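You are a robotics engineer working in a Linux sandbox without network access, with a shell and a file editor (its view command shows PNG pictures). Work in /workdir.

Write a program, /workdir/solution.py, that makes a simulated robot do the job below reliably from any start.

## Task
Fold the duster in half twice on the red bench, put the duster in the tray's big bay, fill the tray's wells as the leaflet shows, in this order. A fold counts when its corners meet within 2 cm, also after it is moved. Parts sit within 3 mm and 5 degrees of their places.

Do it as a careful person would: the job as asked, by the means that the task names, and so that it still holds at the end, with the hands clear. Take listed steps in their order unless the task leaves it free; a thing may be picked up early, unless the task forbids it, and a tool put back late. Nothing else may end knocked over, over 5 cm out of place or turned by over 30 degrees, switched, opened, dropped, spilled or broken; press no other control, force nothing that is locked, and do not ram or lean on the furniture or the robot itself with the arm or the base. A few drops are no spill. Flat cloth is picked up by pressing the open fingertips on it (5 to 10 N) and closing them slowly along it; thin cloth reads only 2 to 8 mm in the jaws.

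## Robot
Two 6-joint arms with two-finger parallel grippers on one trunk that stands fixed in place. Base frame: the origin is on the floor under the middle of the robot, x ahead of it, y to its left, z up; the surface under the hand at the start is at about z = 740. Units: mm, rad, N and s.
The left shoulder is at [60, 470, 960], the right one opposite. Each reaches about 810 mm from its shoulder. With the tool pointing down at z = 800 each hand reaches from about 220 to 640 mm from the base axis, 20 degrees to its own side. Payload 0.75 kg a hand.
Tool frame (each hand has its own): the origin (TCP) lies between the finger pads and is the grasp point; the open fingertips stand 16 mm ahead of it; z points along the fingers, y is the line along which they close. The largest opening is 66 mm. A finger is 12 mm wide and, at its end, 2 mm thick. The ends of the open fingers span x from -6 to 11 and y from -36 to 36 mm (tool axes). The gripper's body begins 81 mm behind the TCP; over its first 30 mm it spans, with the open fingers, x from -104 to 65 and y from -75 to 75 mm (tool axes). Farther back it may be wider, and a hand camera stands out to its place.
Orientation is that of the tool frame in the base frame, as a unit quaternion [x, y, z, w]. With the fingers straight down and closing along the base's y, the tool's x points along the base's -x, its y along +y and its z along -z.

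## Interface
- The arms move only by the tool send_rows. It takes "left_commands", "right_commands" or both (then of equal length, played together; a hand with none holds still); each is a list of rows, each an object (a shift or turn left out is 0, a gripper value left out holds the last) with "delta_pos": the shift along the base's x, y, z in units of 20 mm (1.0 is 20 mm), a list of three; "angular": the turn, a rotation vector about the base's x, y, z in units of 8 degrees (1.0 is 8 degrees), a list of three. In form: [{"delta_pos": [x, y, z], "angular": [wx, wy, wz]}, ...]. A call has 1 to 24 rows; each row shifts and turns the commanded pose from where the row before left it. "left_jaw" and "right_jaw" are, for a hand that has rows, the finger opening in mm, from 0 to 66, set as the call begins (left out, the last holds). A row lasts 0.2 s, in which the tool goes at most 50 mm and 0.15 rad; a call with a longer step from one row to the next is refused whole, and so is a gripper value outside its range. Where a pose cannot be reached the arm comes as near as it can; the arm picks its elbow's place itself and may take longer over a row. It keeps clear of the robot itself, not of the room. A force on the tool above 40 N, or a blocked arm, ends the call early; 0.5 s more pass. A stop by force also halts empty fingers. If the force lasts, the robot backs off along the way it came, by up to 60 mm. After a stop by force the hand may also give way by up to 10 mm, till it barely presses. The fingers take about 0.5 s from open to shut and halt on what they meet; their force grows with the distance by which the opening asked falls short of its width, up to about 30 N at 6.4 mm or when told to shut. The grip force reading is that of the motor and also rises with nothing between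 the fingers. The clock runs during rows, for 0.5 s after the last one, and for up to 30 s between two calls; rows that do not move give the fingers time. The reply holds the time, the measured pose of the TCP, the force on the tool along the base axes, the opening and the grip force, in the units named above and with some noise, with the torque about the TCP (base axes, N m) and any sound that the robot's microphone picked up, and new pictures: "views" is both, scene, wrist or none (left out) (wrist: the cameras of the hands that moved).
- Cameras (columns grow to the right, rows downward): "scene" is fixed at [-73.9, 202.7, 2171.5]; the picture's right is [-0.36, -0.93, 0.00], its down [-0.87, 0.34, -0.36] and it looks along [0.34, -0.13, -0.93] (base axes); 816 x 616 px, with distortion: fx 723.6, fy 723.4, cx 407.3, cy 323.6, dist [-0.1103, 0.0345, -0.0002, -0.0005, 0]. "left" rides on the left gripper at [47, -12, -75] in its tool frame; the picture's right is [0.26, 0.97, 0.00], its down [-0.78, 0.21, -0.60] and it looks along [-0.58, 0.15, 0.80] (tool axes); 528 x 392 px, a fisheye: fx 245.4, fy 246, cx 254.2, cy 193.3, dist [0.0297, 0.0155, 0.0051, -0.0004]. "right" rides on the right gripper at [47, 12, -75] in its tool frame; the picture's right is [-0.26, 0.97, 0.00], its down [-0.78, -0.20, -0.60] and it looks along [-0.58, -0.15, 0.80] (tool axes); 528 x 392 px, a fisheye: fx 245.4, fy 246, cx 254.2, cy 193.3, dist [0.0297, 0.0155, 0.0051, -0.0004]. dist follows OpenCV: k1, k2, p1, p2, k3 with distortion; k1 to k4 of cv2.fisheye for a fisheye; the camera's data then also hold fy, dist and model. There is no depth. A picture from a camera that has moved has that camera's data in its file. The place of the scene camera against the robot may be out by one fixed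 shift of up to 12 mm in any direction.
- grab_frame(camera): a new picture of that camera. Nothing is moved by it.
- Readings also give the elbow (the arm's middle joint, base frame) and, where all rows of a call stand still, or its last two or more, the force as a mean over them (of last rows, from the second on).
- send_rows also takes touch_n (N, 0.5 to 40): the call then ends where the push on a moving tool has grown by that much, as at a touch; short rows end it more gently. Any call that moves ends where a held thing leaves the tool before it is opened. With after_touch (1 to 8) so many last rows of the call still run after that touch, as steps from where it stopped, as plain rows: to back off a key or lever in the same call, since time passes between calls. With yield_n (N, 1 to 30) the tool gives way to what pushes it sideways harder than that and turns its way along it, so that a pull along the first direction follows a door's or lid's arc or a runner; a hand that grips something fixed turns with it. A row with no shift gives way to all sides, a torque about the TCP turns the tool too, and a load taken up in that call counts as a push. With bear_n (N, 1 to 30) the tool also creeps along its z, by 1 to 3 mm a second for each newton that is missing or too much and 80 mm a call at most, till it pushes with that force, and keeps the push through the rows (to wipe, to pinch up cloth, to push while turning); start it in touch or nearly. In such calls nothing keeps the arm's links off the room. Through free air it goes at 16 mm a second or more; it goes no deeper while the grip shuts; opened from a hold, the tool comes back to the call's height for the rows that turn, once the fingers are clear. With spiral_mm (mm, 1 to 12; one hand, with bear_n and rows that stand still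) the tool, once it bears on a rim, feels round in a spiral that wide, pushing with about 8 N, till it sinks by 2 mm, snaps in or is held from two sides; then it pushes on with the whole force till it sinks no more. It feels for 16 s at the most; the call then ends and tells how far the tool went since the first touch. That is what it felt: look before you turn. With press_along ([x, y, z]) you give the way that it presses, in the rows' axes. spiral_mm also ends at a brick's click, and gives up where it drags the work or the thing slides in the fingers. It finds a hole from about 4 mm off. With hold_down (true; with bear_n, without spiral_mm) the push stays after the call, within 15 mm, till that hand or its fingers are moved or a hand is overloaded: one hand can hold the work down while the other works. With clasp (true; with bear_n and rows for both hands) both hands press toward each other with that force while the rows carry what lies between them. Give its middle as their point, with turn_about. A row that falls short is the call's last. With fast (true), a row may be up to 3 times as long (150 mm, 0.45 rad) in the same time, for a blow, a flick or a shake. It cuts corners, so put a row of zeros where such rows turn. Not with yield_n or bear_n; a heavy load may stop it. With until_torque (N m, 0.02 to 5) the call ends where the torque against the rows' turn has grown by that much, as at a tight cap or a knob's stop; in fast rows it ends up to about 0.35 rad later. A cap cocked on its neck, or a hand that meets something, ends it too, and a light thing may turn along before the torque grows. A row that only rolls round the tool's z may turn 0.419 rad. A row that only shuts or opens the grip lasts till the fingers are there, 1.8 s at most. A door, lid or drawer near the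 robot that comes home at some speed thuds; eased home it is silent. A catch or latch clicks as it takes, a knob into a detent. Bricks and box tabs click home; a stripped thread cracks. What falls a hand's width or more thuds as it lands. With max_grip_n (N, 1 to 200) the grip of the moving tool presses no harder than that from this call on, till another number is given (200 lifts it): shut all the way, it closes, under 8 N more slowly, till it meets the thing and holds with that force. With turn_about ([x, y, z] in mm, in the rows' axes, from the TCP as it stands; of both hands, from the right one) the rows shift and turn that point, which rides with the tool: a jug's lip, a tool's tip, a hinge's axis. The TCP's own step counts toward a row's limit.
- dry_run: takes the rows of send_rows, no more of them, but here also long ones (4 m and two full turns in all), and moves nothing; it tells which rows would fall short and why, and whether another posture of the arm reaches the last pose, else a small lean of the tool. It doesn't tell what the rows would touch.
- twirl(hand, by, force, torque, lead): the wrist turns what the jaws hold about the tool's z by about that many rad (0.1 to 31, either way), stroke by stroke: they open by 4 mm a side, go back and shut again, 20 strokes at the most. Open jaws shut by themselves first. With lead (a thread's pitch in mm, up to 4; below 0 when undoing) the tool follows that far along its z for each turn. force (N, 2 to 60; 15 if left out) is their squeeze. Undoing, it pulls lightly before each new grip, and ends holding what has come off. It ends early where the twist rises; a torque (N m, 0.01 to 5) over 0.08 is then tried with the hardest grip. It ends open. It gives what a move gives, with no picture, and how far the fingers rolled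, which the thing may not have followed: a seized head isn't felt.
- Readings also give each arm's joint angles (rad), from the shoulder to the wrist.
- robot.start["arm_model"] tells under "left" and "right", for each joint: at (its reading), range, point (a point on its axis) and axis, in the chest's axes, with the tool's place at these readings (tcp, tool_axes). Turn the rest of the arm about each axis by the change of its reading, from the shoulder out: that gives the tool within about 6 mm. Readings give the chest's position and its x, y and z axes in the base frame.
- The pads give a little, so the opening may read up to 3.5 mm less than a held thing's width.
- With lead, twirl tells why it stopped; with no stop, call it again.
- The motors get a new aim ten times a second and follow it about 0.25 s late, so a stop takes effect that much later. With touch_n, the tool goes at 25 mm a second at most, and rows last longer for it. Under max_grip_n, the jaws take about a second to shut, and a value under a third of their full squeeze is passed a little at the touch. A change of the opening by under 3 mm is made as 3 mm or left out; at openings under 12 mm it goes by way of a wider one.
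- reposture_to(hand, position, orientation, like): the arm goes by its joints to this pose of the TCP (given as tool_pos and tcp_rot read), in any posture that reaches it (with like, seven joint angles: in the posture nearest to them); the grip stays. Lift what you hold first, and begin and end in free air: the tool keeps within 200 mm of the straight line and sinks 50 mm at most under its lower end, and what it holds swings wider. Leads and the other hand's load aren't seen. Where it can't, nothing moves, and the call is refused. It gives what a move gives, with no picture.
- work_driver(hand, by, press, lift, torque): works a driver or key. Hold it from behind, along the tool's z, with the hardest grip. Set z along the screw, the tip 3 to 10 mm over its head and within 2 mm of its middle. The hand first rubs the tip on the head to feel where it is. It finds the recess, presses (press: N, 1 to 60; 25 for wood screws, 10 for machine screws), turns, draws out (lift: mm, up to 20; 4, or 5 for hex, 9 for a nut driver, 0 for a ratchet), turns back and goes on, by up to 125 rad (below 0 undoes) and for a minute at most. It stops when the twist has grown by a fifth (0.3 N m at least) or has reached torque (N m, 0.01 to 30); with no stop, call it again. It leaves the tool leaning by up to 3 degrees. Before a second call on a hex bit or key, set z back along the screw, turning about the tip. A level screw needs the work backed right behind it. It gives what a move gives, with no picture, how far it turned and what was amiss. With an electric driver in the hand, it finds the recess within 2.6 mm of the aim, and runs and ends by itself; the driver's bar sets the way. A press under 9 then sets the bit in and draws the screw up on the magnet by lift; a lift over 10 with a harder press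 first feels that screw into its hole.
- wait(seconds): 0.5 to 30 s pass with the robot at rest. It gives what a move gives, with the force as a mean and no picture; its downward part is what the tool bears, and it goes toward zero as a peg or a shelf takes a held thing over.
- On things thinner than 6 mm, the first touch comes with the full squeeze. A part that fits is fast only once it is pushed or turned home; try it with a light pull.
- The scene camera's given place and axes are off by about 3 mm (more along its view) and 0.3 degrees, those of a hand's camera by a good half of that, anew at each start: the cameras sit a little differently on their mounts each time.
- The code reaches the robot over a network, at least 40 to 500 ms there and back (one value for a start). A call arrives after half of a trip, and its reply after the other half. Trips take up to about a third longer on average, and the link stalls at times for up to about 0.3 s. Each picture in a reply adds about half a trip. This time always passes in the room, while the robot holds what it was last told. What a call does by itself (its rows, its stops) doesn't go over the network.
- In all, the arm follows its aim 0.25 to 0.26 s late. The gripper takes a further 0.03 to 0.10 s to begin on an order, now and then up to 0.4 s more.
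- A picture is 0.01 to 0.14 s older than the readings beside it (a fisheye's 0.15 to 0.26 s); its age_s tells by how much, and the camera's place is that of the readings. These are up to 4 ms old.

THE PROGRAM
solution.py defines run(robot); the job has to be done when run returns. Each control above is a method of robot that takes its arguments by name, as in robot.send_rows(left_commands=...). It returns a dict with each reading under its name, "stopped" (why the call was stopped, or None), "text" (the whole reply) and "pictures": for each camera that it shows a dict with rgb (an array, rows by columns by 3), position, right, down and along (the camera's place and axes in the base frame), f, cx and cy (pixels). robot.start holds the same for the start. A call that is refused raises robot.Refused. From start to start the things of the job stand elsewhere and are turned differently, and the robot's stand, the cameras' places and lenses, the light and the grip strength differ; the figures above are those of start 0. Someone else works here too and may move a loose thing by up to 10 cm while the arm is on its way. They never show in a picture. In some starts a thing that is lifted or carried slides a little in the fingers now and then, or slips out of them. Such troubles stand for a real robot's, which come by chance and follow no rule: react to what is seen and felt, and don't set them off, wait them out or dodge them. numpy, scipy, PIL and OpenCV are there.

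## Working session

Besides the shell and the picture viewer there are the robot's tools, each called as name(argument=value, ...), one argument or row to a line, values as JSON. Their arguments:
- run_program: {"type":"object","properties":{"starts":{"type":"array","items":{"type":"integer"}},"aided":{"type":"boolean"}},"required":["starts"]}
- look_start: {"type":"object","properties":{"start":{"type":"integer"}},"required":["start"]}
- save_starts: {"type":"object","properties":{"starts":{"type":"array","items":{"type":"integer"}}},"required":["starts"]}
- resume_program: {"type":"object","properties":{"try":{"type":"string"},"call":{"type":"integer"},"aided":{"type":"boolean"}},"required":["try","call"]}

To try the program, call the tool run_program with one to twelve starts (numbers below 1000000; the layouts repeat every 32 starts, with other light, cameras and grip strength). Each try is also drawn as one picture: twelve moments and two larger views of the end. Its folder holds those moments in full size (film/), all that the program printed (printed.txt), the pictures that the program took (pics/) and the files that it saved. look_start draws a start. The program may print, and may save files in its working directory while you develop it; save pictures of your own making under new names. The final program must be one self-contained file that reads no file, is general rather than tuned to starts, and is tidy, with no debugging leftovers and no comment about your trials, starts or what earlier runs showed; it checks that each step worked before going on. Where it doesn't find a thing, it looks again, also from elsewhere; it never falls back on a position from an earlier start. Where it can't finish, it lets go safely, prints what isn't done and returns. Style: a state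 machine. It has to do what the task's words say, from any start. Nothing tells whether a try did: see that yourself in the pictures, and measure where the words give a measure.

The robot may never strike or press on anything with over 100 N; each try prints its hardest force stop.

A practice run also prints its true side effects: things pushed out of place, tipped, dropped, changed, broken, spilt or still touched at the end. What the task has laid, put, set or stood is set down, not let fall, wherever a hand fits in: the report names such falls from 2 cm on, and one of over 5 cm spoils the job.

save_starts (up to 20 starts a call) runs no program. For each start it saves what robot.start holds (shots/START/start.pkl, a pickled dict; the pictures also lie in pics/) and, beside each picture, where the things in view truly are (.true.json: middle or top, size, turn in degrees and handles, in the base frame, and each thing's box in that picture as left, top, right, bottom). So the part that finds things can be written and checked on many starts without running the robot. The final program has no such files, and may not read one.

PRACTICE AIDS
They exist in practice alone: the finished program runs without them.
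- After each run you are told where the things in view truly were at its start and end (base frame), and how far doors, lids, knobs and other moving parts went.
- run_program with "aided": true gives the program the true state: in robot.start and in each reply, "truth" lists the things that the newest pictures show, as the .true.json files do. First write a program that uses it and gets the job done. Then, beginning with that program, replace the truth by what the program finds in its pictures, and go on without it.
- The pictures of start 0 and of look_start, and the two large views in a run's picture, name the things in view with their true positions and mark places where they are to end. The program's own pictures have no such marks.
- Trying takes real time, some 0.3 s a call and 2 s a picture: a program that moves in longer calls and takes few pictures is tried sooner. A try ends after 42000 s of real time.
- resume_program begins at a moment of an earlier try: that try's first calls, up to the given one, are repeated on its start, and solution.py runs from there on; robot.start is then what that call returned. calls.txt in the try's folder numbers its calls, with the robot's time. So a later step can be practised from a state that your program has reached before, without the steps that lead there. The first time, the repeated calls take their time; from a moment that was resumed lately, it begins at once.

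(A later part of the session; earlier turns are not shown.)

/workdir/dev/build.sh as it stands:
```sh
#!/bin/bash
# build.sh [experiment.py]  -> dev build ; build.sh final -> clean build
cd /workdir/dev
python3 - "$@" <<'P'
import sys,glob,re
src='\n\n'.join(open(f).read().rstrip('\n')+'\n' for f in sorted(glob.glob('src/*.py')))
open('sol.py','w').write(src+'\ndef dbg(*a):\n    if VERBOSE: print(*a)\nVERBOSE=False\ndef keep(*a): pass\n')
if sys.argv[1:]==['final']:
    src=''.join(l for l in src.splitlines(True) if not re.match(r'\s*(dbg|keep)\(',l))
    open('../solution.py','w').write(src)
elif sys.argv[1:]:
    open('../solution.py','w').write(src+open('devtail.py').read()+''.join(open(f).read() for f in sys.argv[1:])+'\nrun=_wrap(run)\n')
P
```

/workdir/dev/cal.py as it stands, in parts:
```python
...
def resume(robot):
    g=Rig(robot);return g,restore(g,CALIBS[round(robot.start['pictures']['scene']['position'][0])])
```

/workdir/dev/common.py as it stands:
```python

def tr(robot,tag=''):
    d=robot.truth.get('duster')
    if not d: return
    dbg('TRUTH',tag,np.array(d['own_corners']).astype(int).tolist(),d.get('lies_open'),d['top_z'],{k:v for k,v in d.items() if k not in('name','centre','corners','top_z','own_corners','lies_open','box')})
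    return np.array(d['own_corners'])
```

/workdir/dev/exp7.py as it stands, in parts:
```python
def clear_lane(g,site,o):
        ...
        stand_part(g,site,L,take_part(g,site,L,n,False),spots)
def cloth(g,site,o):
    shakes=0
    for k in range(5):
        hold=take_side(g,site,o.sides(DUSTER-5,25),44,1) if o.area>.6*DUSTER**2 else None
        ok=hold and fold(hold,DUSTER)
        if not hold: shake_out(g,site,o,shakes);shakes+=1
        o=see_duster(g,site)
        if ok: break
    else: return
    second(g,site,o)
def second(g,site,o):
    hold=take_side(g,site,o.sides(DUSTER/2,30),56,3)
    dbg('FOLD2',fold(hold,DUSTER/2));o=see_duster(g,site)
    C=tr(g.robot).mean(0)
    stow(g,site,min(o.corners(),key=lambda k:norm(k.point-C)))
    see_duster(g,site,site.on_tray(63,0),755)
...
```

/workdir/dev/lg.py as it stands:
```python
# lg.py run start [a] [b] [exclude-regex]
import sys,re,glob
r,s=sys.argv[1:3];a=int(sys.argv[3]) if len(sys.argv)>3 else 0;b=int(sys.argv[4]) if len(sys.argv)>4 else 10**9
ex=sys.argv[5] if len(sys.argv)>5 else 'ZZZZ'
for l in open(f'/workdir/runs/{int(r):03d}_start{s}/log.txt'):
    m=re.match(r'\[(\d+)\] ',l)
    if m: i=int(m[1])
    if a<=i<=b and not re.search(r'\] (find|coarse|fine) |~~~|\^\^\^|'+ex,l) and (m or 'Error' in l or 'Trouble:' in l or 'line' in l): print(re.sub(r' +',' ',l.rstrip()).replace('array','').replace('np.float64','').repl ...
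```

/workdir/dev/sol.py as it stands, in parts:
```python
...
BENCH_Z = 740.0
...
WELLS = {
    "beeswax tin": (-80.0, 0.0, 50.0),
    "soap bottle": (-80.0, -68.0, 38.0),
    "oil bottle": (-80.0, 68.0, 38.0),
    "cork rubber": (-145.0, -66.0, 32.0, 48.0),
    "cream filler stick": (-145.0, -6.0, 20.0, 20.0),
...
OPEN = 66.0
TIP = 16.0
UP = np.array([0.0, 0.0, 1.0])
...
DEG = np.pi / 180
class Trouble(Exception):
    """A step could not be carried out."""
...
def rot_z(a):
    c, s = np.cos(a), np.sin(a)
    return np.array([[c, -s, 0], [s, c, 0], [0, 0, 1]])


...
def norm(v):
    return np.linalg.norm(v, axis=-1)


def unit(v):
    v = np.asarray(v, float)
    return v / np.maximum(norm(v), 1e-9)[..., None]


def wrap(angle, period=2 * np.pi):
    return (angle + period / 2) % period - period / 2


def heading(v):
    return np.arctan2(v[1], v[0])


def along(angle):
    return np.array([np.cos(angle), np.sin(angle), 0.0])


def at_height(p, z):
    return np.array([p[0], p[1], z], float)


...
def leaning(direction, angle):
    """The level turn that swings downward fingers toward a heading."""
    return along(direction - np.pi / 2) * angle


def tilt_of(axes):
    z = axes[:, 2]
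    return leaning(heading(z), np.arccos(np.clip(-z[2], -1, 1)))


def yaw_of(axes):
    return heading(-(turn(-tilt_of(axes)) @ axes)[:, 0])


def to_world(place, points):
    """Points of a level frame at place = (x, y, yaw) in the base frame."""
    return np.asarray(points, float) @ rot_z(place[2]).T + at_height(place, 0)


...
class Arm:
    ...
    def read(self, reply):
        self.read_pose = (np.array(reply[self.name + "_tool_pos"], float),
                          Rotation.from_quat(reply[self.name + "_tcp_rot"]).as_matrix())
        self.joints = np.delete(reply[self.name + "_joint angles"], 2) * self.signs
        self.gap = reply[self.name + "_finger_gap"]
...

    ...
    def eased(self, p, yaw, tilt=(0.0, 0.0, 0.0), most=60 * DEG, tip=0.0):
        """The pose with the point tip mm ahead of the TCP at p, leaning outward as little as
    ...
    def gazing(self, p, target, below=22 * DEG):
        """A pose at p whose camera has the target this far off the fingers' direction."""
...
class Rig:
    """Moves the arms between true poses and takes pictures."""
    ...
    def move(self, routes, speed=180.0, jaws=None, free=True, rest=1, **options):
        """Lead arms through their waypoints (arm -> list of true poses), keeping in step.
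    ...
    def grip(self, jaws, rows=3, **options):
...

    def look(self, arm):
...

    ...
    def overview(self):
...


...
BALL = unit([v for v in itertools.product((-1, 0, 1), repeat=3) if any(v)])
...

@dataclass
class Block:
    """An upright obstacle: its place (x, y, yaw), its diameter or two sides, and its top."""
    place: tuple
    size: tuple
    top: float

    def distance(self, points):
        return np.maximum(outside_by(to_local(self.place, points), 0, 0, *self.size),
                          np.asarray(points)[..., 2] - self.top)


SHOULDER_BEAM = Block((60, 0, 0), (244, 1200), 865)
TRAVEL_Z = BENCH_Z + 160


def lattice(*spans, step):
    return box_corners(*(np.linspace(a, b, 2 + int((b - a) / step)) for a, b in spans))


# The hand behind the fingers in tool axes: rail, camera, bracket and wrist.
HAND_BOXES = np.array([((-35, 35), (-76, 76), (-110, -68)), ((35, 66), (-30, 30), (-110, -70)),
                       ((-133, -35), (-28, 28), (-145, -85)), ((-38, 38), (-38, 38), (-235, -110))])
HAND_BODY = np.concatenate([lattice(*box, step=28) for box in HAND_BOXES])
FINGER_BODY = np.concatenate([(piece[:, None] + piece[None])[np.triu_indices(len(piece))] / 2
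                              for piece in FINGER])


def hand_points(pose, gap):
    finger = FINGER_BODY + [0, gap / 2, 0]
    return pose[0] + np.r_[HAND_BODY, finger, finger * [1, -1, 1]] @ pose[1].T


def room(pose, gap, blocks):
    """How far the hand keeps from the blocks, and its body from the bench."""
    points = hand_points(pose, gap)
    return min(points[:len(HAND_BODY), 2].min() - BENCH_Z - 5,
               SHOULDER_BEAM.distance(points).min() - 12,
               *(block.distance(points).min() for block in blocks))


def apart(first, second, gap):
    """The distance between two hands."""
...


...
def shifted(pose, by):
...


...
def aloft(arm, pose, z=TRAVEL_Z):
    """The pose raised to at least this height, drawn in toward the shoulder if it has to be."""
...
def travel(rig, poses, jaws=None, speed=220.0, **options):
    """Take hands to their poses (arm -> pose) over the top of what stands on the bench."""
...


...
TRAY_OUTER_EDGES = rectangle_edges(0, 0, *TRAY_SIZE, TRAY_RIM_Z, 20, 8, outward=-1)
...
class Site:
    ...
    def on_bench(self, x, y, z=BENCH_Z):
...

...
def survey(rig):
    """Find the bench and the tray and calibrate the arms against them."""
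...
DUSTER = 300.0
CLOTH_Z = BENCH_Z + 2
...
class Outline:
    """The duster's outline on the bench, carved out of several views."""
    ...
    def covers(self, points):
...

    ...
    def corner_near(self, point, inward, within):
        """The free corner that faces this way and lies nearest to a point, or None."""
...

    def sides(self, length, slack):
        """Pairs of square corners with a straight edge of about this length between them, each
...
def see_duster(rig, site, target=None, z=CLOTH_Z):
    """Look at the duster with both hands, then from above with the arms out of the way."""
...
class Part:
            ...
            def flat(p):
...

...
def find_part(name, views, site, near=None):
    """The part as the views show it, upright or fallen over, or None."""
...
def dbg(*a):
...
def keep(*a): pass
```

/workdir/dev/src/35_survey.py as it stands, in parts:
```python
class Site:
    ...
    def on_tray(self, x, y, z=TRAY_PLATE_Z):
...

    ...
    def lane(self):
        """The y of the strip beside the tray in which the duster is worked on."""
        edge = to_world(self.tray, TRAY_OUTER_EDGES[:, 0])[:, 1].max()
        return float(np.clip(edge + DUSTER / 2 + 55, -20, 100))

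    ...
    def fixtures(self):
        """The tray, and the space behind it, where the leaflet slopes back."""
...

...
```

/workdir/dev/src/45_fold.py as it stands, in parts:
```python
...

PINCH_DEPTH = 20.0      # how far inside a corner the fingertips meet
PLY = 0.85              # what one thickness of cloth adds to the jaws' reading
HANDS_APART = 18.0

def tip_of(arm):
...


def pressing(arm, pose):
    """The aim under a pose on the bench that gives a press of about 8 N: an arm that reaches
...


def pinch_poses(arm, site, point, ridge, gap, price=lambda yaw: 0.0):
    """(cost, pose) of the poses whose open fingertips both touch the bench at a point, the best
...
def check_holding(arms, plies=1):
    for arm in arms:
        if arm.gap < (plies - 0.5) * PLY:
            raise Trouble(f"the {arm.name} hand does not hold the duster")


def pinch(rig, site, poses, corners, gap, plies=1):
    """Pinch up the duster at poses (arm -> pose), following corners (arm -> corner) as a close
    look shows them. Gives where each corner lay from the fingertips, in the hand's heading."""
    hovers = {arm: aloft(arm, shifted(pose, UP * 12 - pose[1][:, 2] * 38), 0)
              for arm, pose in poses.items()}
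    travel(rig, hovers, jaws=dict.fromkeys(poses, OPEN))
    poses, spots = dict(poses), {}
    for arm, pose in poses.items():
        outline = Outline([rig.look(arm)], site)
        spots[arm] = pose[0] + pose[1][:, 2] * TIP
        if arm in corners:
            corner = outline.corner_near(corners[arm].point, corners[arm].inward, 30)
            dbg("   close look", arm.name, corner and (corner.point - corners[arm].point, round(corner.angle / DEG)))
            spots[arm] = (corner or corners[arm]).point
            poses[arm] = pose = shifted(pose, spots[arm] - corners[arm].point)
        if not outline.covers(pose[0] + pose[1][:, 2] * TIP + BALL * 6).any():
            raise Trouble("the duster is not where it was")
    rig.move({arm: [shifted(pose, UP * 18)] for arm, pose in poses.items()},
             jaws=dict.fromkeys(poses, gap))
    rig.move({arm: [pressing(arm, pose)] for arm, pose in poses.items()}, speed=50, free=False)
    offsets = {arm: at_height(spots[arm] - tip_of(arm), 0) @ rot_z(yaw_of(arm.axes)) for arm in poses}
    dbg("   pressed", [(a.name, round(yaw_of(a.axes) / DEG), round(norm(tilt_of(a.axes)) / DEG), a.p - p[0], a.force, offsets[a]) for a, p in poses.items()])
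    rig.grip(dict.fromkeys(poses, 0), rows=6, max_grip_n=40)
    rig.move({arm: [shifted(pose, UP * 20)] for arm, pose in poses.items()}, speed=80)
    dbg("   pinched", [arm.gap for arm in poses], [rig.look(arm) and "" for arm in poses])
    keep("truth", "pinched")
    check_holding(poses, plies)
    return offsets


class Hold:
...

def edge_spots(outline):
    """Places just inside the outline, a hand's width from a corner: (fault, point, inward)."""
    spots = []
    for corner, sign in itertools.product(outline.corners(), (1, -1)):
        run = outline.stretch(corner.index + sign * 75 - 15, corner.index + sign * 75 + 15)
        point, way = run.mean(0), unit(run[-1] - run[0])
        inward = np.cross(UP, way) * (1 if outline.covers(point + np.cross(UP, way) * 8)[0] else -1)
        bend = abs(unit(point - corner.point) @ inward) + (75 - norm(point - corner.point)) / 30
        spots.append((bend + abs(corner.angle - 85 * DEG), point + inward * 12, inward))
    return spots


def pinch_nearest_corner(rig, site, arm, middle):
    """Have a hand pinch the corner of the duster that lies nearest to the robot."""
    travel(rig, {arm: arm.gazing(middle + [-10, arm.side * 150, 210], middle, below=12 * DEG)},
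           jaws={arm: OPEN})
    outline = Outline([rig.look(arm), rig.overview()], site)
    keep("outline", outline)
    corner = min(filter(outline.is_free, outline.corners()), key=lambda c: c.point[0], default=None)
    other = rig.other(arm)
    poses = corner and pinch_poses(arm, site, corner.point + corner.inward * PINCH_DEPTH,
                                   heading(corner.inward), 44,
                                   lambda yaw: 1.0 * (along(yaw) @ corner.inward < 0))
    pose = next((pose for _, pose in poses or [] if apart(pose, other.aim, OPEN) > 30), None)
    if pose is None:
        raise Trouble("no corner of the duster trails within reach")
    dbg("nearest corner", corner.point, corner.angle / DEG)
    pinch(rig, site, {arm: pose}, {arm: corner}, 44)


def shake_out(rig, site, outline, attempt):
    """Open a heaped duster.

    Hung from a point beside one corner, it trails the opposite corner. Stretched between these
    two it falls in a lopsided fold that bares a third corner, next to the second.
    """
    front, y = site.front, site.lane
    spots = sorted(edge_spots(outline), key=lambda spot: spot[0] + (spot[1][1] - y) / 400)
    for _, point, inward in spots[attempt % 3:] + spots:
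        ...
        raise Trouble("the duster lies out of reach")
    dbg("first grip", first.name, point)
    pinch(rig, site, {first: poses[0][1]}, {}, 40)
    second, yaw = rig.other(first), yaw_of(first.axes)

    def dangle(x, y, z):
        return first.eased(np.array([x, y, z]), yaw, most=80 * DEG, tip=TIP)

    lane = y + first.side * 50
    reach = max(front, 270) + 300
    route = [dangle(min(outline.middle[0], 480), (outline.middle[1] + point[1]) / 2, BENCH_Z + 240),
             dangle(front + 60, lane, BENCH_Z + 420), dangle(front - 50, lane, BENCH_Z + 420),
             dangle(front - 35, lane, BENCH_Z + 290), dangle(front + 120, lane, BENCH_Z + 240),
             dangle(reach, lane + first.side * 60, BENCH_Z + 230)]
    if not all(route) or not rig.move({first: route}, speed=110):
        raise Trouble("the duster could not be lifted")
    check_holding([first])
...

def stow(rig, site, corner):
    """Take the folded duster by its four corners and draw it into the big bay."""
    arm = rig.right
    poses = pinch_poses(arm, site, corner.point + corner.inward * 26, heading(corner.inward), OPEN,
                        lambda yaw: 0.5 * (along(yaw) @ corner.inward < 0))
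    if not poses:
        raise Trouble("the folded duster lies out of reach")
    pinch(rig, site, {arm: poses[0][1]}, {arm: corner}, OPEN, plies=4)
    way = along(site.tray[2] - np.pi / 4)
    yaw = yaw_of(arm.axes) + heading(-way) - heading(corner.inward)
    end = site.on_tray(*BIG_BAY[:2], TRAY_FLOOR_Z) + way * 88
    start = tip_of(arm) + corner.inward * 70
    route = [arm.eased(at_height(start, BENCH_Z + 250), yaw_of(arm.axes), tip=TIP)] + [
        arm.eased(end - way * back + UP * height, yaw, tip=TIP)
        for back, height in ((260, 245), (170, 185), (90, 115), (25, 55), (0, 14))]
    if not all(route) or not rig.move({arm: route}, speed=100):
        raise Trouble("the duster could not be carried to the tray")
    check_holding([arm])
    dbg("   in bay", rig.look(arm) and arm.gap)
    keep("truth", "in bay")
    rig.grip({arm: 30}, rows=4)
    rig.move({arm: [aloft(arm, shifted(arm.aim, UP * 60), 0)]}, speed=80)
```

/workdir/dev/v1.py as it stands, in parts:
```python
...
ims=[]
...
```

View /workdir/tmp/a.png

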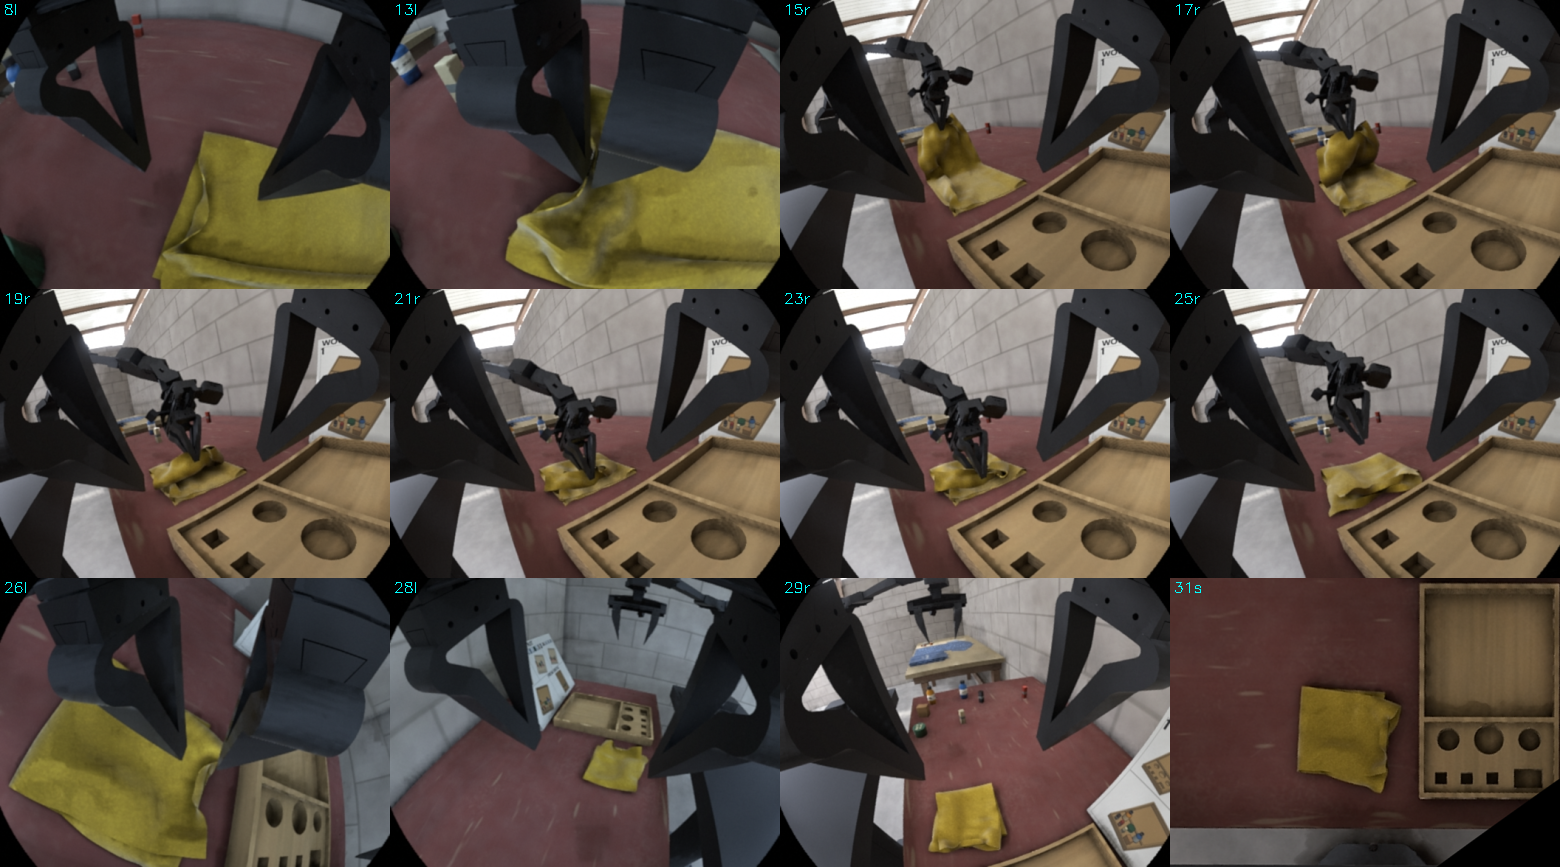

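```bash
cd /workdir/dev; python3 - <<'E'
p='src/35_survey.py';s=open(p).read()
s=s.replace('''        """The y of the strip beside the tray in which the duster is worked on."""
        edge = to_world(self.tray, TRAY_OUTER_EDGES[:, 0])[:, 1].max()
        return float(np.clip(edge + DUSTER / 2 + 55, -20, 100))''','''        """The y at which the duster is worked on: beside the tray, and off the middle, so
        that both hands reach one of its ends."""
        least = to_world(self.tray, TRAY_OUTER_EDGES[:, 0])[:, 1].max() + DUSTER / 2 + 55
        return float(np.clip(least, 60, 120) if least > -55 else max(least, -65))''')
open(p,'w').write(s)
p='src/45_fold.py';s=open(p).read()
head=s[:s.index('def pinch(rig')]
tail=s[s.index('def stow('):]
mid='''@dataclass
class Pinch:
    """How a hand holds a corner of the duster."""
    offset: np.ndarray      # from the fingertips to the corner, in the hand's heading
    twist: float            # the hand's heading less that of the corner's diagonal
    gap: float              # the opening that gathered it

    @property
    def depth(self):
        """From the corner to the fingertips, along and across the corner's diagonal."""
        return -rot_z(self.twist) @ self.offset


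def pinch(rig, site, poses, corners, gap, plies=1):
    """Pinch up the duster at poses (arm -> pose), following corners (arm -> corner) as a close
    look shows them. Gives the Pinch of each of these corners."""
    travel(rig, {arm: aloft(arm, shifted(pose, UP * 12 - pose[1][:, 2] * 38), 0)
                 for arm, pose in poses.items()}, jaws=dict.fromkeys(poses, OPEN))
    poses, corners = dict(poses), dict(corners)
    for arm in poses:
        outline = Outline([rig.look(arm)], site)
        if arm in corners:
            corner = outline.corner_near(corners[arm].point, corners[arm].inward, 30) or corners[arm]
            dbg("   close look", arm.name, corner.point - corners[arm].point, round(corner.angle / DEG))
            poses[arm], corners[arm] = shifted(poses[arm], corner.point - corners[arm].point), corner
        if not outline.covers(poses[arm][0] + poses[arm][1][:, 2] * TIP + BALL * 6).any():
            raise Trouble("the duster is not where it was")
    rig.move({arm: [shifted(pose, UP * 18)] for arm, pose in poses.items()},
             jaws=dict.fromkeys(poses, gap))
    rig.move({arm: [pressing(arm, pose)] for arm, pose in poses.items()}, speed=50, free=False)
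    pinches = {arm: Pinch(at_height(corner.point - tip_of(arm), 0) @ rot_z(yaw_of(arm.axes)),
                          wrap(yaw_of(arm.axes) - heading(corner.inward)), gap)
               for arm, corner in corners.items()}
    dbg("   pressed", [(a.name[0], round(yaw_of(a.axes) / DEG), round(norm(tilt_of(a.axes)) / DEG), a.p - p[0], a.force.round(), a in pinches and (pinches[a].depth[:2], round(pinches[a].twist / DEG))) for a, p in poses.items()])
    rig.grip(dict.fromkeys(poses, 0), rows=6, max_grip_n=40)
    rig.move({arm: [shifted(pose, UP * 20)] for arm, pose in poses.items()}, speed=80)
    dbg("   pinched", [arm.gap for arm in poses], [rig.look(arm) and "" for arm in poses])
    keep("truth", "pinched")
    check_holding(poses, plies)
    return pinches


def leaning_off(arm, tip, other_tip, angle):
    """The tilt that takes a hand's body away from the other hand."""
    return leaning(heading(along(arm.bearing(tip)) + unit(other_tip - tip) * 1.2), angle)


class Hold:
    """Both hands holding an edge of the duster.

    The yaws are their headings when that edge runs along y. The upright hands lean as little
    as they can, and with level jaws.
    """

    def __init__(self, rig, site, span, yaws, pinches=None, upright=()):
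        self.rig, self.site, self.span, self.yaws = rig, site, span, yaws
        self.pinches, self.upright = pinches, upright

    @classmethod
    def by_corners(cls, rig, site, width, pinches, upright):
        diagonals = {arm: -arm.side * np.pi / 4 for arm in pinches}
        span = width + sum((rot_z(diagonals[arm]) @ pinches[arm].depth)[1] * arm.side for arm in pinches)
        return cls(rig, site, span, {arm: diagonals[arm] + pinches[arm].twist for arm in pinches},
                   pinches, upright)

    def poses(self, tips, swing=0.0):
        """Poses with the fingertips at tips, leaning apart and off the robot as they must."""
        blocks = self.site.fixtures()
        for lean, back in sorted(itertools.product(np.arange(0, 76, 5) * DEG,
                                                   np.arange(0, 31, 10) * DEG),
                                 key=lambda choice: choice[0] + 3 * choice[1]):
            poses = {}
            for arm, tip in tips.items():
                bearing = arm.bearing(tip)
                yaw = bearing + np.clip(wrap(self.yaws[arm] + swing - bearing), -2.7, 2.7)
                tilt = (leaning(yaw, max(lean - 35 * DEG, 0)) if arm in self.upright else
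                        leaning_off(arm, tip, tips[self.rig.other(arm)], min(lean, 50 * DEG)))
                poses[arm] = arm.eased(tip, yaw, tilt + leaning(np.pi, back), tip=TIP)
            if (all(pose and room(pose, 25, blocks) > 3 for pose in poses.values())
                    and apart(*poses.values(), 25) > HANDS_APART):
                return poses
        raise Trouble("the hands have no room to hold the duster there")

    def go(self, *steps, speed=100.0, rest=1):
        done = self.rig.move({arm: [step[arm] for step in steps] for arm in self.rig.arms},
                             speed, rest=rest)
        check_holding(self.rig.arms)
        if not done:
            raise Trouble(f"the duster could not be moved: {self.rig.halt}")

    def at(self, x, y, z, swing=0.0, slack=0.0):
        half = along(swing + np.pi / 2) * (self.span - slack) / 2
        return self.poses({arm: np.array([x, y, z]) + half * arm.side for arm in self.rig.arms}, swing)

    def lift(self, length, y):
        """Raise the edge till the duster hangs, turning it to run along y."""
        left, right = (tip_of(arm) for arm in self.rig.arms)
        start, swing = (left + right) / 2, wrap(heading(left - right) - np.pi / 2)
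        end = np.array([max(self.site.front + 60, 360), y, BENCH_Z + length + 30])
        slack = max(self.span - norm(left - right), 0)
        stages = [(0.35, 0.35, 0), (0.8, 0.75, 0)] + [
            (1, 1, turned) for turned in np.linspace(0, 1, 2 + int(abs(swing) / 0.35))[1:]]
        self.go(*(self.at(*(start + (end - start) * [share, share, rise]), swing * (1 - turned),
                          slack * (1 - turned)) for share, rise, turned in stages), speed=120)

    def draw_on(self, length, y, inset, height):
        """Let the duster hang in front of the bench and draw it on over the edge, which smooths
        it, till its free end lies inset from that edge and the hands are at this height."""
        front = self.site.front
        self.go(self.at(front - 28, y, BENCH_Z + length + 35), rest=3)
        self.go(self.at(front - 28, y, BENCH_Z + length - 80),
                self.at(front + 90, y, BENCH_Z + height + 30),
                self.at(front + inset + length - 10 - 0.65 * height, y, BENCH_Z + height), speed=90)

    def release(self, arms):
        self.rig.grip(dict.fromkeys(arms, 24), rows=4)
        self.withdraw(arms)

    def withdraw(self, arms):
        self.rig.move({arm: [aloft(arm, shifted(arm.aim, UP * 55), 0)] for arm in arms}, speed=90, rest=2)

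    def smooth_out(self):
        """Undo the pinches: press the upright hands on the bench and open them there."""
        self.rig.move({arm: [pressing(arm, shifted(arm.aim, UP * (CLOTH_Z + 3 - tip_of(arm)[2])))]
                       for arm in self.upright}, speed=40, free=False)
        dbg("   smooth", [(tip_of(arm), arm.force) for arm in self.upright])
        self.rig.grip({arm: pinch.gap if arm in self.upright else 24
                       for arm, pinch in self.pinches.items()}, rows=4)
        self.withdraw(self.rig.arms)

    def lay_down(self):
        self.go(self.poses({arm: at_height(tip_of(arm) + [0.6 * (tip_of(arm)[2] - BENCH_Z), 0, 0],
                                           BENCH_Z + 14) for arm in self.rig.arms}), speed=70)
        self.release(self.rig.arms)

    def over(self, corners, back, height):
        """Poses that hold the pinched corners over those on the bench, drawn back along x."""
        swing = wrap(heading(corners[self.rig.left] - corners[self.rig.right]) - np.pi / 2)
        tips = {arm: at_height(corners[arm] - rot_z(self.yaws[arm] + swing) @ pinch.offset
                               + along(swing) * back, BENCH_Z + height)
                for arm, pinch in self.pinches.items()}
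        excess = tips[self.rig.left] - tips[self.rig.right]
        excess = unit(excess) * max(norm(excess) - self.span - 4, 0) / 2
        return self.poses({arm: tip - excess * arm.side for arm, tip in tips.items()}, swing)

    def free_corners(self, expected, within):
        """The corners of the end that lies on the bench, as the hands over it see them."""
        views = {arm: self.rig.look(arm) for arm in self.rig.arms}
        found = {arm: Outline([view], self.site).corner_near(
            expected[arm], along(-arm.side * np.pi / 4), within) for arm, view in views.items()}
        if not all(found.values()):
            outline = Outline([*views.values(), self.rig.overview()], self.site)
            dbg("   own views", [bool(k) for k in found.values()])
            found = {arm: corner or outline.corner_near(expected[arm], along(-arm.side * np.pi / 4), within)
                     for arm, corner in found.items()}
        dbg("   free corners", [k and (k.point, round(k.angle / DEG)) for k in found.values()])
        keep("truth", "free")
        return found if all(found.values()) else None

    def fold_back(self, width, y, inset):
        """Bring the held corners back onto the free ones; False if these don't lie flat."""
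        rig = self.rig
        ends = {arm: np.array([self.site.front + inset, y + arm.side * width / 2, CLOTH_Z])
                for arm in rig.arms}
        self.go(self.over(ends, 110, 125), self.over(ends, 50, 100), rest=2)
        corners = self.free_corners(ends, 95)
        if (not corners or abs(norm(corners[rig.left].point - corners[rig.right].point) - width) > 22
                or max(corner.angle for corner in corners.values()) > 115 * DEG):
            return False
        ends = {arm: corner.point for arm, corner in corners.items()}
        self.go(self.over(ends, 25, 40), speed=80, rest=2)
        corners = self.free_corners(ends, 20) or corners
        ends = {arm: corner.point for arm, corner in corners.items()}
        self.go(self.over(ends, 0, 20), speed=50)
        self.go(self.over(ends, 0, 6), speed=40)
        dbg("   placed", [tip_of(arm) for arm in rig.arms], [round(norm(tilt_of(arm.axes)) / DEG) for arm in rig.arms], [rig.look(arm) and "" for arm in rig.arms])
        keep("truth", "placed")
        self.smooth_out()
        dbg("   released", [rig.look(arm) and "" for arm in rig.arms])
        keep("truth", "released")
        return True


def corner_poses(arm, site, corner, gap, backward=1.5):
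    """The pinch_poses at a corner, with a price on those whose camera faces off the duster."""
    return pinch_poses(arm, site, corner.point + corner.inward * gap * PINCH_DEPTH,
                       heading(corner.inward), gap,
                       lambda yaw: backward * (along(yaw) @ corner.inward < 0.2))


def pinch_beside(rig, site, arm, corner, gap, plies=1):
    """Pinch a corner while the other hand holds on."""
    pose = next((pose for _, pose in corner_poses(arm, site, corner, gap)
                 if all(apart(shifted(pose, UP * rise), rig.other(arm).aim, OPEN) > HANDS_APART
                        for rise in (0, 50, 100))), None)
    if pose is None:
        raise Trouble(f"the {arm.name} hand can't get at the duster's corner")
    return pinch(rig, site, {arm: pose}, {arm: corner}, gap, plies)


def take_side(rig, site, outline):
    """Pinch the handiest side of the spread duster by its corners; None if there is none."""
    plans = []
    for fault, *corners in outline.sides(DUSTER - 5, 25)[:4]:
        choices = [corner_poses(arm, site, corner, ONE_PLY_GAP) for arm, corner in zip(rig.arms, corners)]
        if all(choices) and unit(corners[0].point - corners[1].point)[1] > -0.55:
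            plans.append((3 * fault + sum(choice[0][0] for choice in choices),
                          [choice[0][1] for choice in choices], corners))
    if not plans:
        return None
    _, poses, corners = min(plans, key=lambda plan: plan[0])
    dbg("take side", len(plans), _, corners[0].point, corners[1].point)
    pinches = pinch(rig, site, dict(zip(rig.arms, poses)), dict(zip(rig.arms, corners)), ONE_PLY_GAP)
    return Hold.by_corners(rig, site, DUSTER, pinches, rig.arms)


def take_end(rig, site, outline):
    """Pinch an end of the once folded duster: first its folded corner, then the two loose
    ones, which lie toward the robot."""
    plans = []
    for _, *side in outline.sides(DUSTER / 2, 30):
        corners = dict(zip(rig.arms, side))
        lead, other = sorted(corners, key=lambda arm: corners[arm].point[0])
        choices = [corner_poses(other, site, corners[other], TWO_PLY_GAP, backward=0),
                   corner_poses(lead, site, corners[lead], TWO_PLY_GAP)]
        if all(choices):
            plans.append((choices[0][0][0] + choices[1][0][0], choices[0][0][1], lead, other, corners))
    if not plans:
        raise Trouble("no end of the folded duster is within reach")
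    _, pose, lead, other, corners = min(plans, key=lambda plan: plan[0])
    dbg("take end", len(plans), _, lead.name, corners[lead].point, corners[other].point)
    pinches = pinch(rig, site, {other: pose}, {other: corners[other]}, TWO_PLY_GAP, 3)
    tip = tip_of(other)
    asides = (other.eased(tip, yaw_of(other.axes), leaning_off(other, tip, corners[lead].point, lean * DEG),
                          tip=TIP) for lean in (55, 45, 35))
    rig.move({other: [next((pose for pose in asides if pose and room(pose, 0, site.blocks()) > 5),
                           other.aim)]})
    pinches.update(pinch_beside(rig, site, lead, corners[lead], TWO_PLY_GAP, 3))
    return Hold.by_corners(rig, site, norm(corners[lead].point - corners[other].point), pinches, [lead])


def fold(hold, width, y):
    """Fold a held duster in half; False if it had to be laid down unfolded."""
    inset = max(30, 305 - hold.site.front)
    for last in (False, False, True):
        hold.lift(DUSTER, y)
        hold.draw_on(DUSTER, y, inset, 120)
        if not last and hold.fold_back(width, y, inset):
            return True
    hold.lay_down()
    return False


'''+s[s.index('def edge_spots'):s.index('def pinch_nearest_corner')]+'''def pinch_nearest_corner(rig, site, arm, middle):
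    """Have a hand pinch the corner of the duster that lies nearest to the robot."""
    travel(rig, {arm: arm.gazing(middle + [-10, arm.side * 150, 210], middle, below=5 * DEG)},
           jaws={arm: OPEN})
    outline = Outline([rig.look(arm), rig.overview()], site)
    keep("outline", outline)
    corner = min(filter(outline.is_free, outline.corners(150 * DEG)),
                 key=lambda corner: corner.point[0], default=None)
    if corner is None:
        raise Trouble("the duster trails no corner")
    dbg("nearest corner", corner.point, corner.angle / DEG)
    return pinch_beside(rig, site, arm, corner, ONE_PLY_GAP)


'''+s[s.index('def shake_out'):s.index('    lane = y + first.side')]+'''    lane = first.side * 30 + y / 2
    route = [dangle(min(outline.middle[0], 480), (outline.middle[1] + point[1]) / 2, BENCH_Z + 240),
             dangle(front + 60, lane, BENCH_Z + 420), dangle(front - 50, lane, BENCH_Z + 420),
             dangle(front - 25, lane, BENCH_Z + 230), dangle(front + 120, lane, BENCH_Z + 170),
             dangle(max(front, 270) + 330, lane + first.side * 40, BENCH_Z + 130)]
    if not all(route) or not rig.move({first: route}, speed=110):
        raise Trouble("the duster could not be lifted")
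    check_holding([first])
    pinches = pinch_nearest_corner(rig, site, second, np.array([front + 130, lane, CLOTH_Z]))
    hold = Hold(rig, site, min(norm(tip_of(first) - tip_of(second)) + 25, 350),
                {first: yaw, second: -second.side * np.pi / 2})
    hold.lift(245, y + 15)
    hold.draw_on(245, y + 15, max(50, 330 - front), 50)
    hold.release([first])
    pinches.update(pinch_nearest_corner(rig, site, first, np.array([front + 110, y, CLOTH_Z])))
    hold = Hold.by_corners(rig, site, DUSTER, pinches, rig.arms)
    dbg("spans", hold.span, norm(tip_of(first) - tip_of(second)))
    hold.span = min(hold.span, norm(tip_of(first) - tip_of(second)) + 15)
    return hold


'''
head=head.replace("PINCH_DEPTH = 20.0      # how far inside a corner the fingertips meet\n","""ONE_PLY_GAP = 44.0      # openings that gather a corner of the spread and of the folded duster
TWO_PLY_GAP = 54.0
PINCH_DEPTH = 0.45      # how far inside a corner the fingertips meet, as a share of that opening
""")
open(p,'w').write(head+mid+tail)
E
cat > exp8.py <<'E'

def run(robot):
    g,site=resume(robot);L,R=g.arms
    o=see_duster(g,site)
    hold=take_end(g,site,o)
    dbg('FOLD2',fold(hold,DUSTER/2,site.lane-60));o=see_duster(g,site)
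    C=tr(g.robot).mean(0)
    stow(g,site,min(o.corners(),key=lambda k:norm(k.point-C)))
    see_duster(g,site,site.on_tray(63,0),755)
E
./build.sh common.py cal.py exp8.py
```

```text
(no output)
```

resume_program(
  try="014_start1",
  call=197,
  aided=true,
)

```text
start 1: the program ran to its end; ended at 419 s after 15 calls; force stops 0; side effects: care cloth is still touched; picture: runs/016_start1/film.png
truly, at the start (base frame, mm): duster middle [446.0, 19.0, 756.0], its own corners [[381.0, 109.0, 741.0], [427.0, 23.0, 740.0], [535.0, -111.0, 741.0], [404.0, 47.0, 755.0]], 25% lying open; red bench top [590.0, 0.0, 740.0], turned -90.0 degrees; tray's big bay top [531.0, -305.0, 748.0], turned -90.0 degrees; oil bottle middle [349.0, 535.0, 785.0], turned -66.0 degrees; beeswax tin middle [296.0, 302.0, 758.0], turned 84.0 degrees; soap bottle middle [503.0, 524.0, 785.0], turned -138.0 degrees; black filler stick middle [569.0, 447.0, 768.0], turned 129.0 degrees; red filler stick middle [766.0, 416.0, 768.0], turned 10.0 degrees; cream filler stick middle [461.0, 318.0, 768.0], turned -81.0 degrees; cork rubber middle [309.0, 435.0, 765.0], turned -19.0 degrees; wooden kit tray middle [468.0, -305.0, 756.0], turned -90.0 degrees
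truly, at the end (base frame, mm): duster middle [403.0, 16.0, 745.0], its own corners [[332.0, -136.0, 741.0], [354.0, 178.0, 741.0], [347.0, 169.0, 746.0], [337.0, -136.0, 742.0]], 44% lying open; red bench top [590.0, 0.0, 740.0], turned -90.0 degrees; tray's big bay top [531.0, -305.0, 748.0], turned -90.0 degrees; oil bottle middle [349.0, 535.0, 785.0], turned -66.0 degrees; beeswax tin middle [296.0, 302.0, 758.0], turned 84.0 degrees; soap bottle middle [503.0, 524.0, 785.0], turned -138.0 degrees; black filler stick middle [569.0, 447.0, 768.0], turned 129.0 degrees; red filler stick middle [766.0, 416.0, 768.0], turned 10.0 degrees; cream filler stick middle [461.0, 318.0, 768.0], turned -81.0 degrees; cork rubber middle [309.0, 435.0, 765.0], turned -19.0 degrees; wooden kit tray middle [468.0, -305.0, 756.0], turned -90.0 degrees; kit leaflet middle [774.0, -354.0, 873.0], turned -87.0 degrees
m.name} hand does not hold the duster")
<run_path>.Trouble: the right hand does not hold the duster
```

```bash
cd /workdir/dev; python3 lg.py 16 1; python3 v1.py 16 1 6 100
```

```text
[5] see 0.51 [151. 321.6] [(323,-123,98),(462,-131,90),(475,187,101),(331,184,77)]
[5] TRUTH [[325,-125,741],[345,187,741],[338,177,746],[330,-123,742]] 0.47 [ 5. 13.]
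[5] take end 2 0.60 left [ 323.2 -123.2 742. ] [ 462.9 -132. 742. ]
[8] close look right [-1.1 1.1 0. ] 89
[10] pressed [('r',131,1,([ 2.4,2.5,-0.1]),([-7.,-6.,10.]),(([24.5,-4.3]),-1))]
[13] pinched [1.9] ['']
[13] TRUTH pinched [[332,-136,741],[354,178,741],[347,169,746],[337,-136,742]] 0.44 [ 5. 12.]
[13] Traceback (most recent call last):
 File "solution.py",line 2014,in run
 File "solution.py",line 2044,in run
 File "solution.py",line 1332,in take_end
 File "solution.py",line 1139,in pinch
 File "solution.py",line 1098,in check_holding
<run_path>.Trouble: the right hand does not hold the duster
```

View /workdir/tmp/a.png

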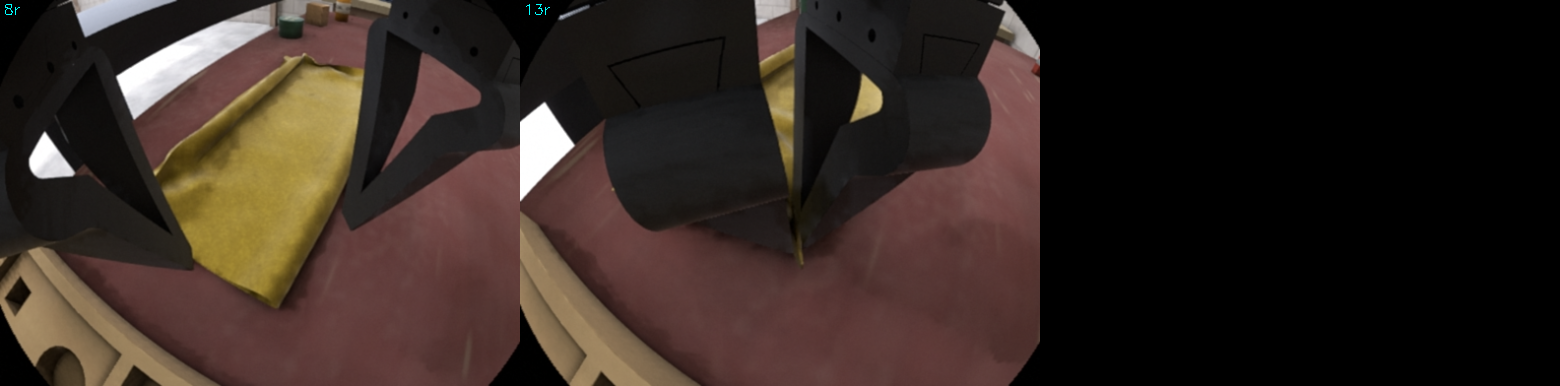

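```bash
cd /workdir/dev; python3 - <<'E'
p='src/45_fold.py';s=open(p).read()
s=s.replace("PLY = 0.85              # what one thickness of cloth adds to the jaws' reading\n","EMPTY_GAP = 0.6         # shut jaws with nothing between them read less\n")
s=s.replace("(plies - 0.5) * PLY","EMPTY_GAP").replace(", plies=1","").replace(", plies=4","").replace(", plies)",")").replace("TWO_PLY_GAP, 3)","TWO_PLY_GAP)")
open(p,'w').write(s)
E
./build.sh common.py cal.py exp8.py
```

```text
(no output)
```

resume_program(
  try="014_start1",
  call=197,
  aided=true,
)

```text
start 1: the program ran to its end; ended at 533 s after 69 calls; force stops 0; side effects: none; picture: runs/017_start1/film.png
truly, at the start (base frame, mm): duster middle [446.0, 19.0, 756.0], its own corners [[381.0, 109.0, 741.0], [427.0, 23.0, 740.0], [535.0, -111.0, 741.0], [404.0, 47.0, 755.0]], 25% lying open; red bench top [590.0, 0.0, 740.0], turned -90.0 degrees; tray's big bay top [531.0, -305.0, 748.0], turned -90.0 degrees; oil bottle middle [349.0, 535.0, 785.0], turned -66.0 degrees; beeswax tin middle [296.0, 302.0, 758.0], turned 84.0 degrees; soap bottle middle [503.0, 524.0, 785.0], turned -138.0 degrees; black filler stick middle [569.0, 447.0, 768.0], turned 129.0 degrees; red filler stick middle [766.0, 416.0, 768.0], turned 10.0 degrees; cream filler stick middle [461.0, 318.0, 768.0], turned -81.0 degrees; cork rubber middle [309.0, 435.0, 765.0], turned -19.0 degrees; wooden kit tray middle [468.0, -305.0, 756.0], turned -90.0 degrees
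truly, at the end (base frame, mm): duster middle [520.0, -263.0, 762.0], its own corners [[496.0, -150.0, 741.0], [613.0, -395.0, 755.0], [556.0, -402.0, 749.0], [507.0, -117.0, 741.0]], 30% lying open; red bench top [590.0, 0.0, 740.0], turned -90.0 degrees; tray's big bay top [531.0, -305.0, 748.0], turned -90.0 degrees; oil bottle middle [349.0, 535.0, 785.0], turned -66.0 degrees; beeswax tin middle [296.0, 302.0, 758.0], turned 84.0 degrees; soap bottle middle [503.0, 524.0, 785.0], turned -138.0 degrees; black filler stick middle [569.0, 447.0, 768.0], turned 129.0 degrees; red filler stick middle [766.0, 416.0, 768.0], turned 10.0 degrees; cream filler stick middle [461.0, 318.0, 768.0], turned -81.0 degrees; cork rubber middle [309.0, 435.0, 765.0], turned -19.0 degrees; wooden kit tray middle [468.0, -305.0, 756.0], turned -90.0 degrees
```

```bash
cd /workdir/dev; python3 lg.py 17 1 14; python3 v1.py 17 1 14 100
```

```text
[16] close look left [0. 0. 0.] 98
[18] pressed [('l',-66,36,([ 4.5,-6.2,3.8]),([-5.,7.,12.]),(([23.5,-8. ]),-108))]
[21] pinched [2.2] ['']
[21] TRUTH pinched [[343,-133,746],[345,160,741],[336,150,744],[352,-140,764]] 0.41 [21. 14.]
[29] free corners [(([382.2,98. ,742. ]),134),(([365.8,-11.6,742. ]),82)]
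[29] TRUTH free [[358,40,816],[392,99,742],[411,87,765],[339,41,829]] 0.22 [23. 32.]
[37] own views [False,True]
[37] free corners [None,(([370.8,-12.1,742. ]),83)]
[37] TRUTH free [[359,41,815],[397,103,743],[415,81,760],[340,43,828]] 0.21 [23. 33.]
[44] FOLD2 False
[49] see 0.40 [151. 255.6] [(370,-7,95),(612,-60,100),(395,113,101)]
[49] TRUTH [[578,47,742],[402,108,742],[418,82,761],[566,45,742]] 0.37 [12. 36.]
[49] TRUTH [[578,47,742],[402,108,742],[418,82,761],[566,45,742]] 0.37 776.00 {}
[51] close look right [-5.5 -6.8 0. ] 131
[53] pressed [('r',91,36,([4.7,6.4,5.4]),([-6.,-8.,12.]),(([26.6,2. ]),119))]
[56] pinched [2.6] ['']
[56] TRUTH pinched [[550,57,742],[412,99,756],[405,110,777],[541,55,742]] 0.33 [ 9. 25.]
[60] in bay 2.60
[60] TRUTH in bay [[495,-150,741],[598,-385,764],[576,-401,766],[507,-117,741]] 0.28 [35. 27.]
[67] see 0.33 [149.5 304.5] [(414,-240,82),(569,-402,105),(606,-394,116),(621,-293,115),(511,-105,77),(381,-170,52)]
[67] TRUTH [[496,-150,741],[613,-395,755],[556,-402,749],[507,-117,741]] 0.30 [35. 58.]
```

View /workdir/tmp/a.png

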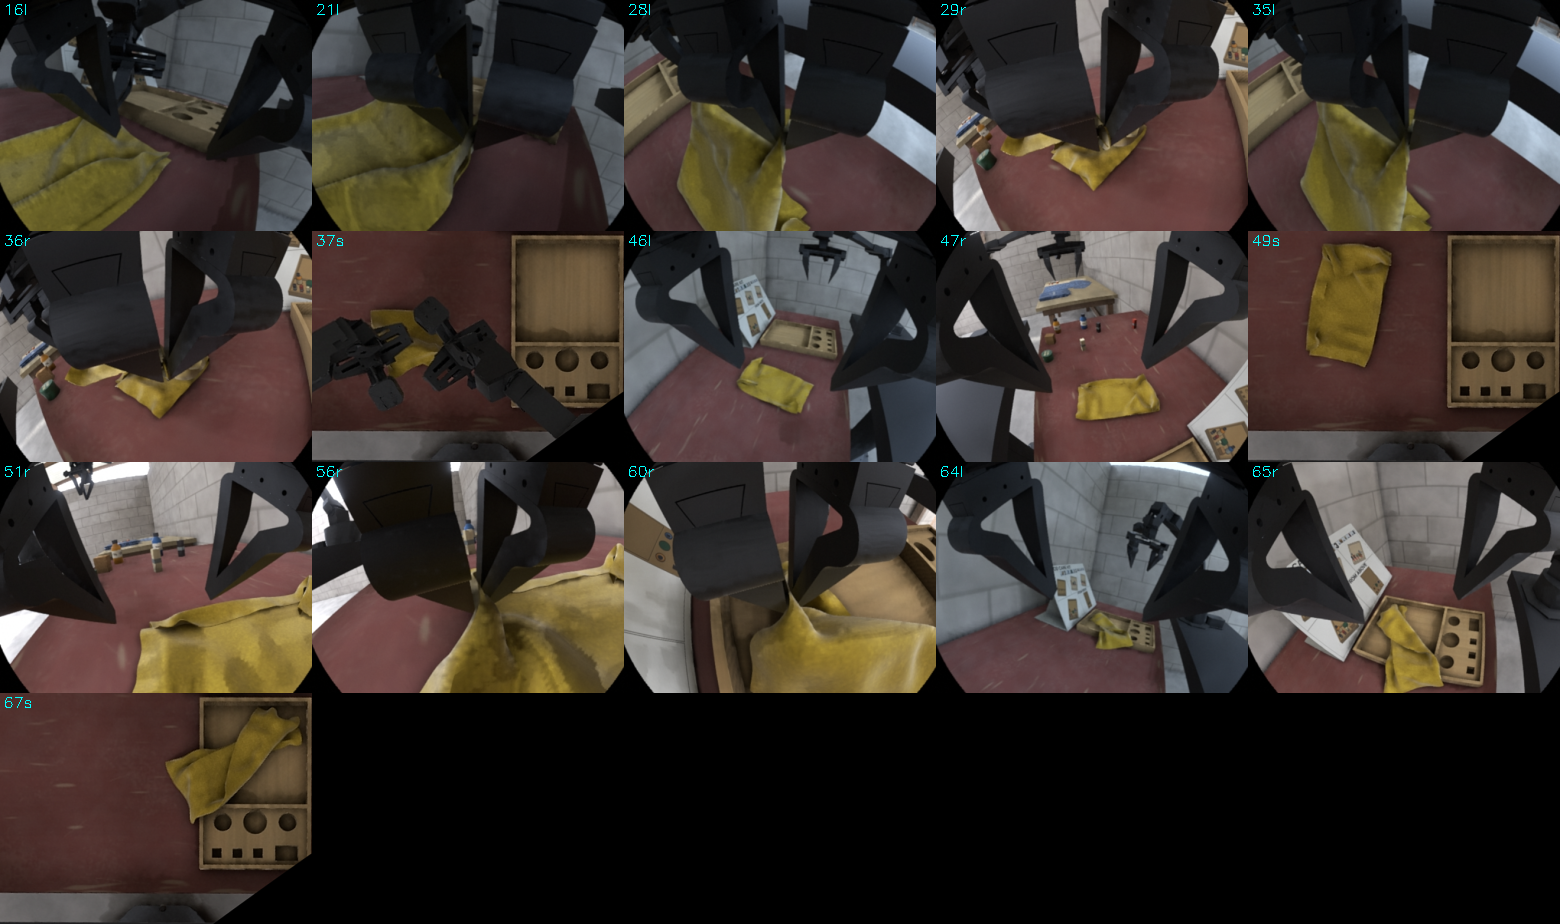

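```bash
cd /workdir/dev; cat >> src/45_fold.py <<'E'


def put_down_duster(rig, site):
    """Lay the duster on the bench, however the hands have it."""
    holding = [arm for arm in rig.arms if EMPTY_GAP <= arm.gap < 12]
    for arm in rig.arms:
        if arm not in holding:
            travel(rig, {arm: arm.rest}, jaws={arm: OPEN})
    if not holding:
        return
    if max(tip_of(arm)[2] for arm in holding) > BENCH_Z + 60:
        x, spread = max(site.front, 270), 110 * (len(holding) - 1)
        rig.move({arm: [arm.eased(np.array([x + ahead, site.lane / 2 + arm.side * spread, BENCH_Z + height]),
                                  -arm.side * np.pi / 4, tip=TIP)
                        for ahead, height in ((70, 380), (100, 200), (250, 25))] for arm in holding},
                 speed=110)
    rig.grip(dict.fromkeys(holding, 30), rows=4)
    travel(rig, {arm: arm.rest for arm in holding})
E
python3 - <<'E'
s=open('exp7.py').read()
open('lane.py','w').write(s[:s.index('def cloth')])
E
cat > exp9.py <<'E'

def first(g,site,o):
    shakes=0
    for k in range(5):
        ok=False
        try:
            hold=take_side(g,site,o) if o.area>.6*DUSTER**2 else None
            if not hold: shakes+=1;hold=shake_out(g,site,o,shakes-1)
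            ok=fold(hold,DUSTER,site.lane)
        except Trouble as e:
            dbg('TROUBLE',e);put_down_duster(g,site)
        o=see_duster(g,site)
        if ok: dbg('STRIP');return o
def second(g,site,o):
    hold=take_end(g,site,o)
    ok=fold(hold,DUSTER/2,site.lane/2-40);o=see_duster(g,site);dbg('FOLD2',ok)
    if not ok: return
    C=tr(g.robot).mean(0)
    stow(g,site,min(o.corners(),key=lambda k:norm(k.point-C)))
    see_duster(g,site,site.on_tray(63,0),755)
def run(robot):
    g=Rig(robot);L,R=g.arms
    site,views=survey(g)
    for n in WELLS: site.parts[n]=find_part(n,views,site)
    o=see_duster(g,site,site.on_bench(-100,-20))
    clear_lane(g,site,o);travel(g,{L:L.rest})
    o=first(g,site,o)
    if o: second(g,site,o)
E
./build.sh common.py lane.py exp9.py
```

```text
(no output)
```

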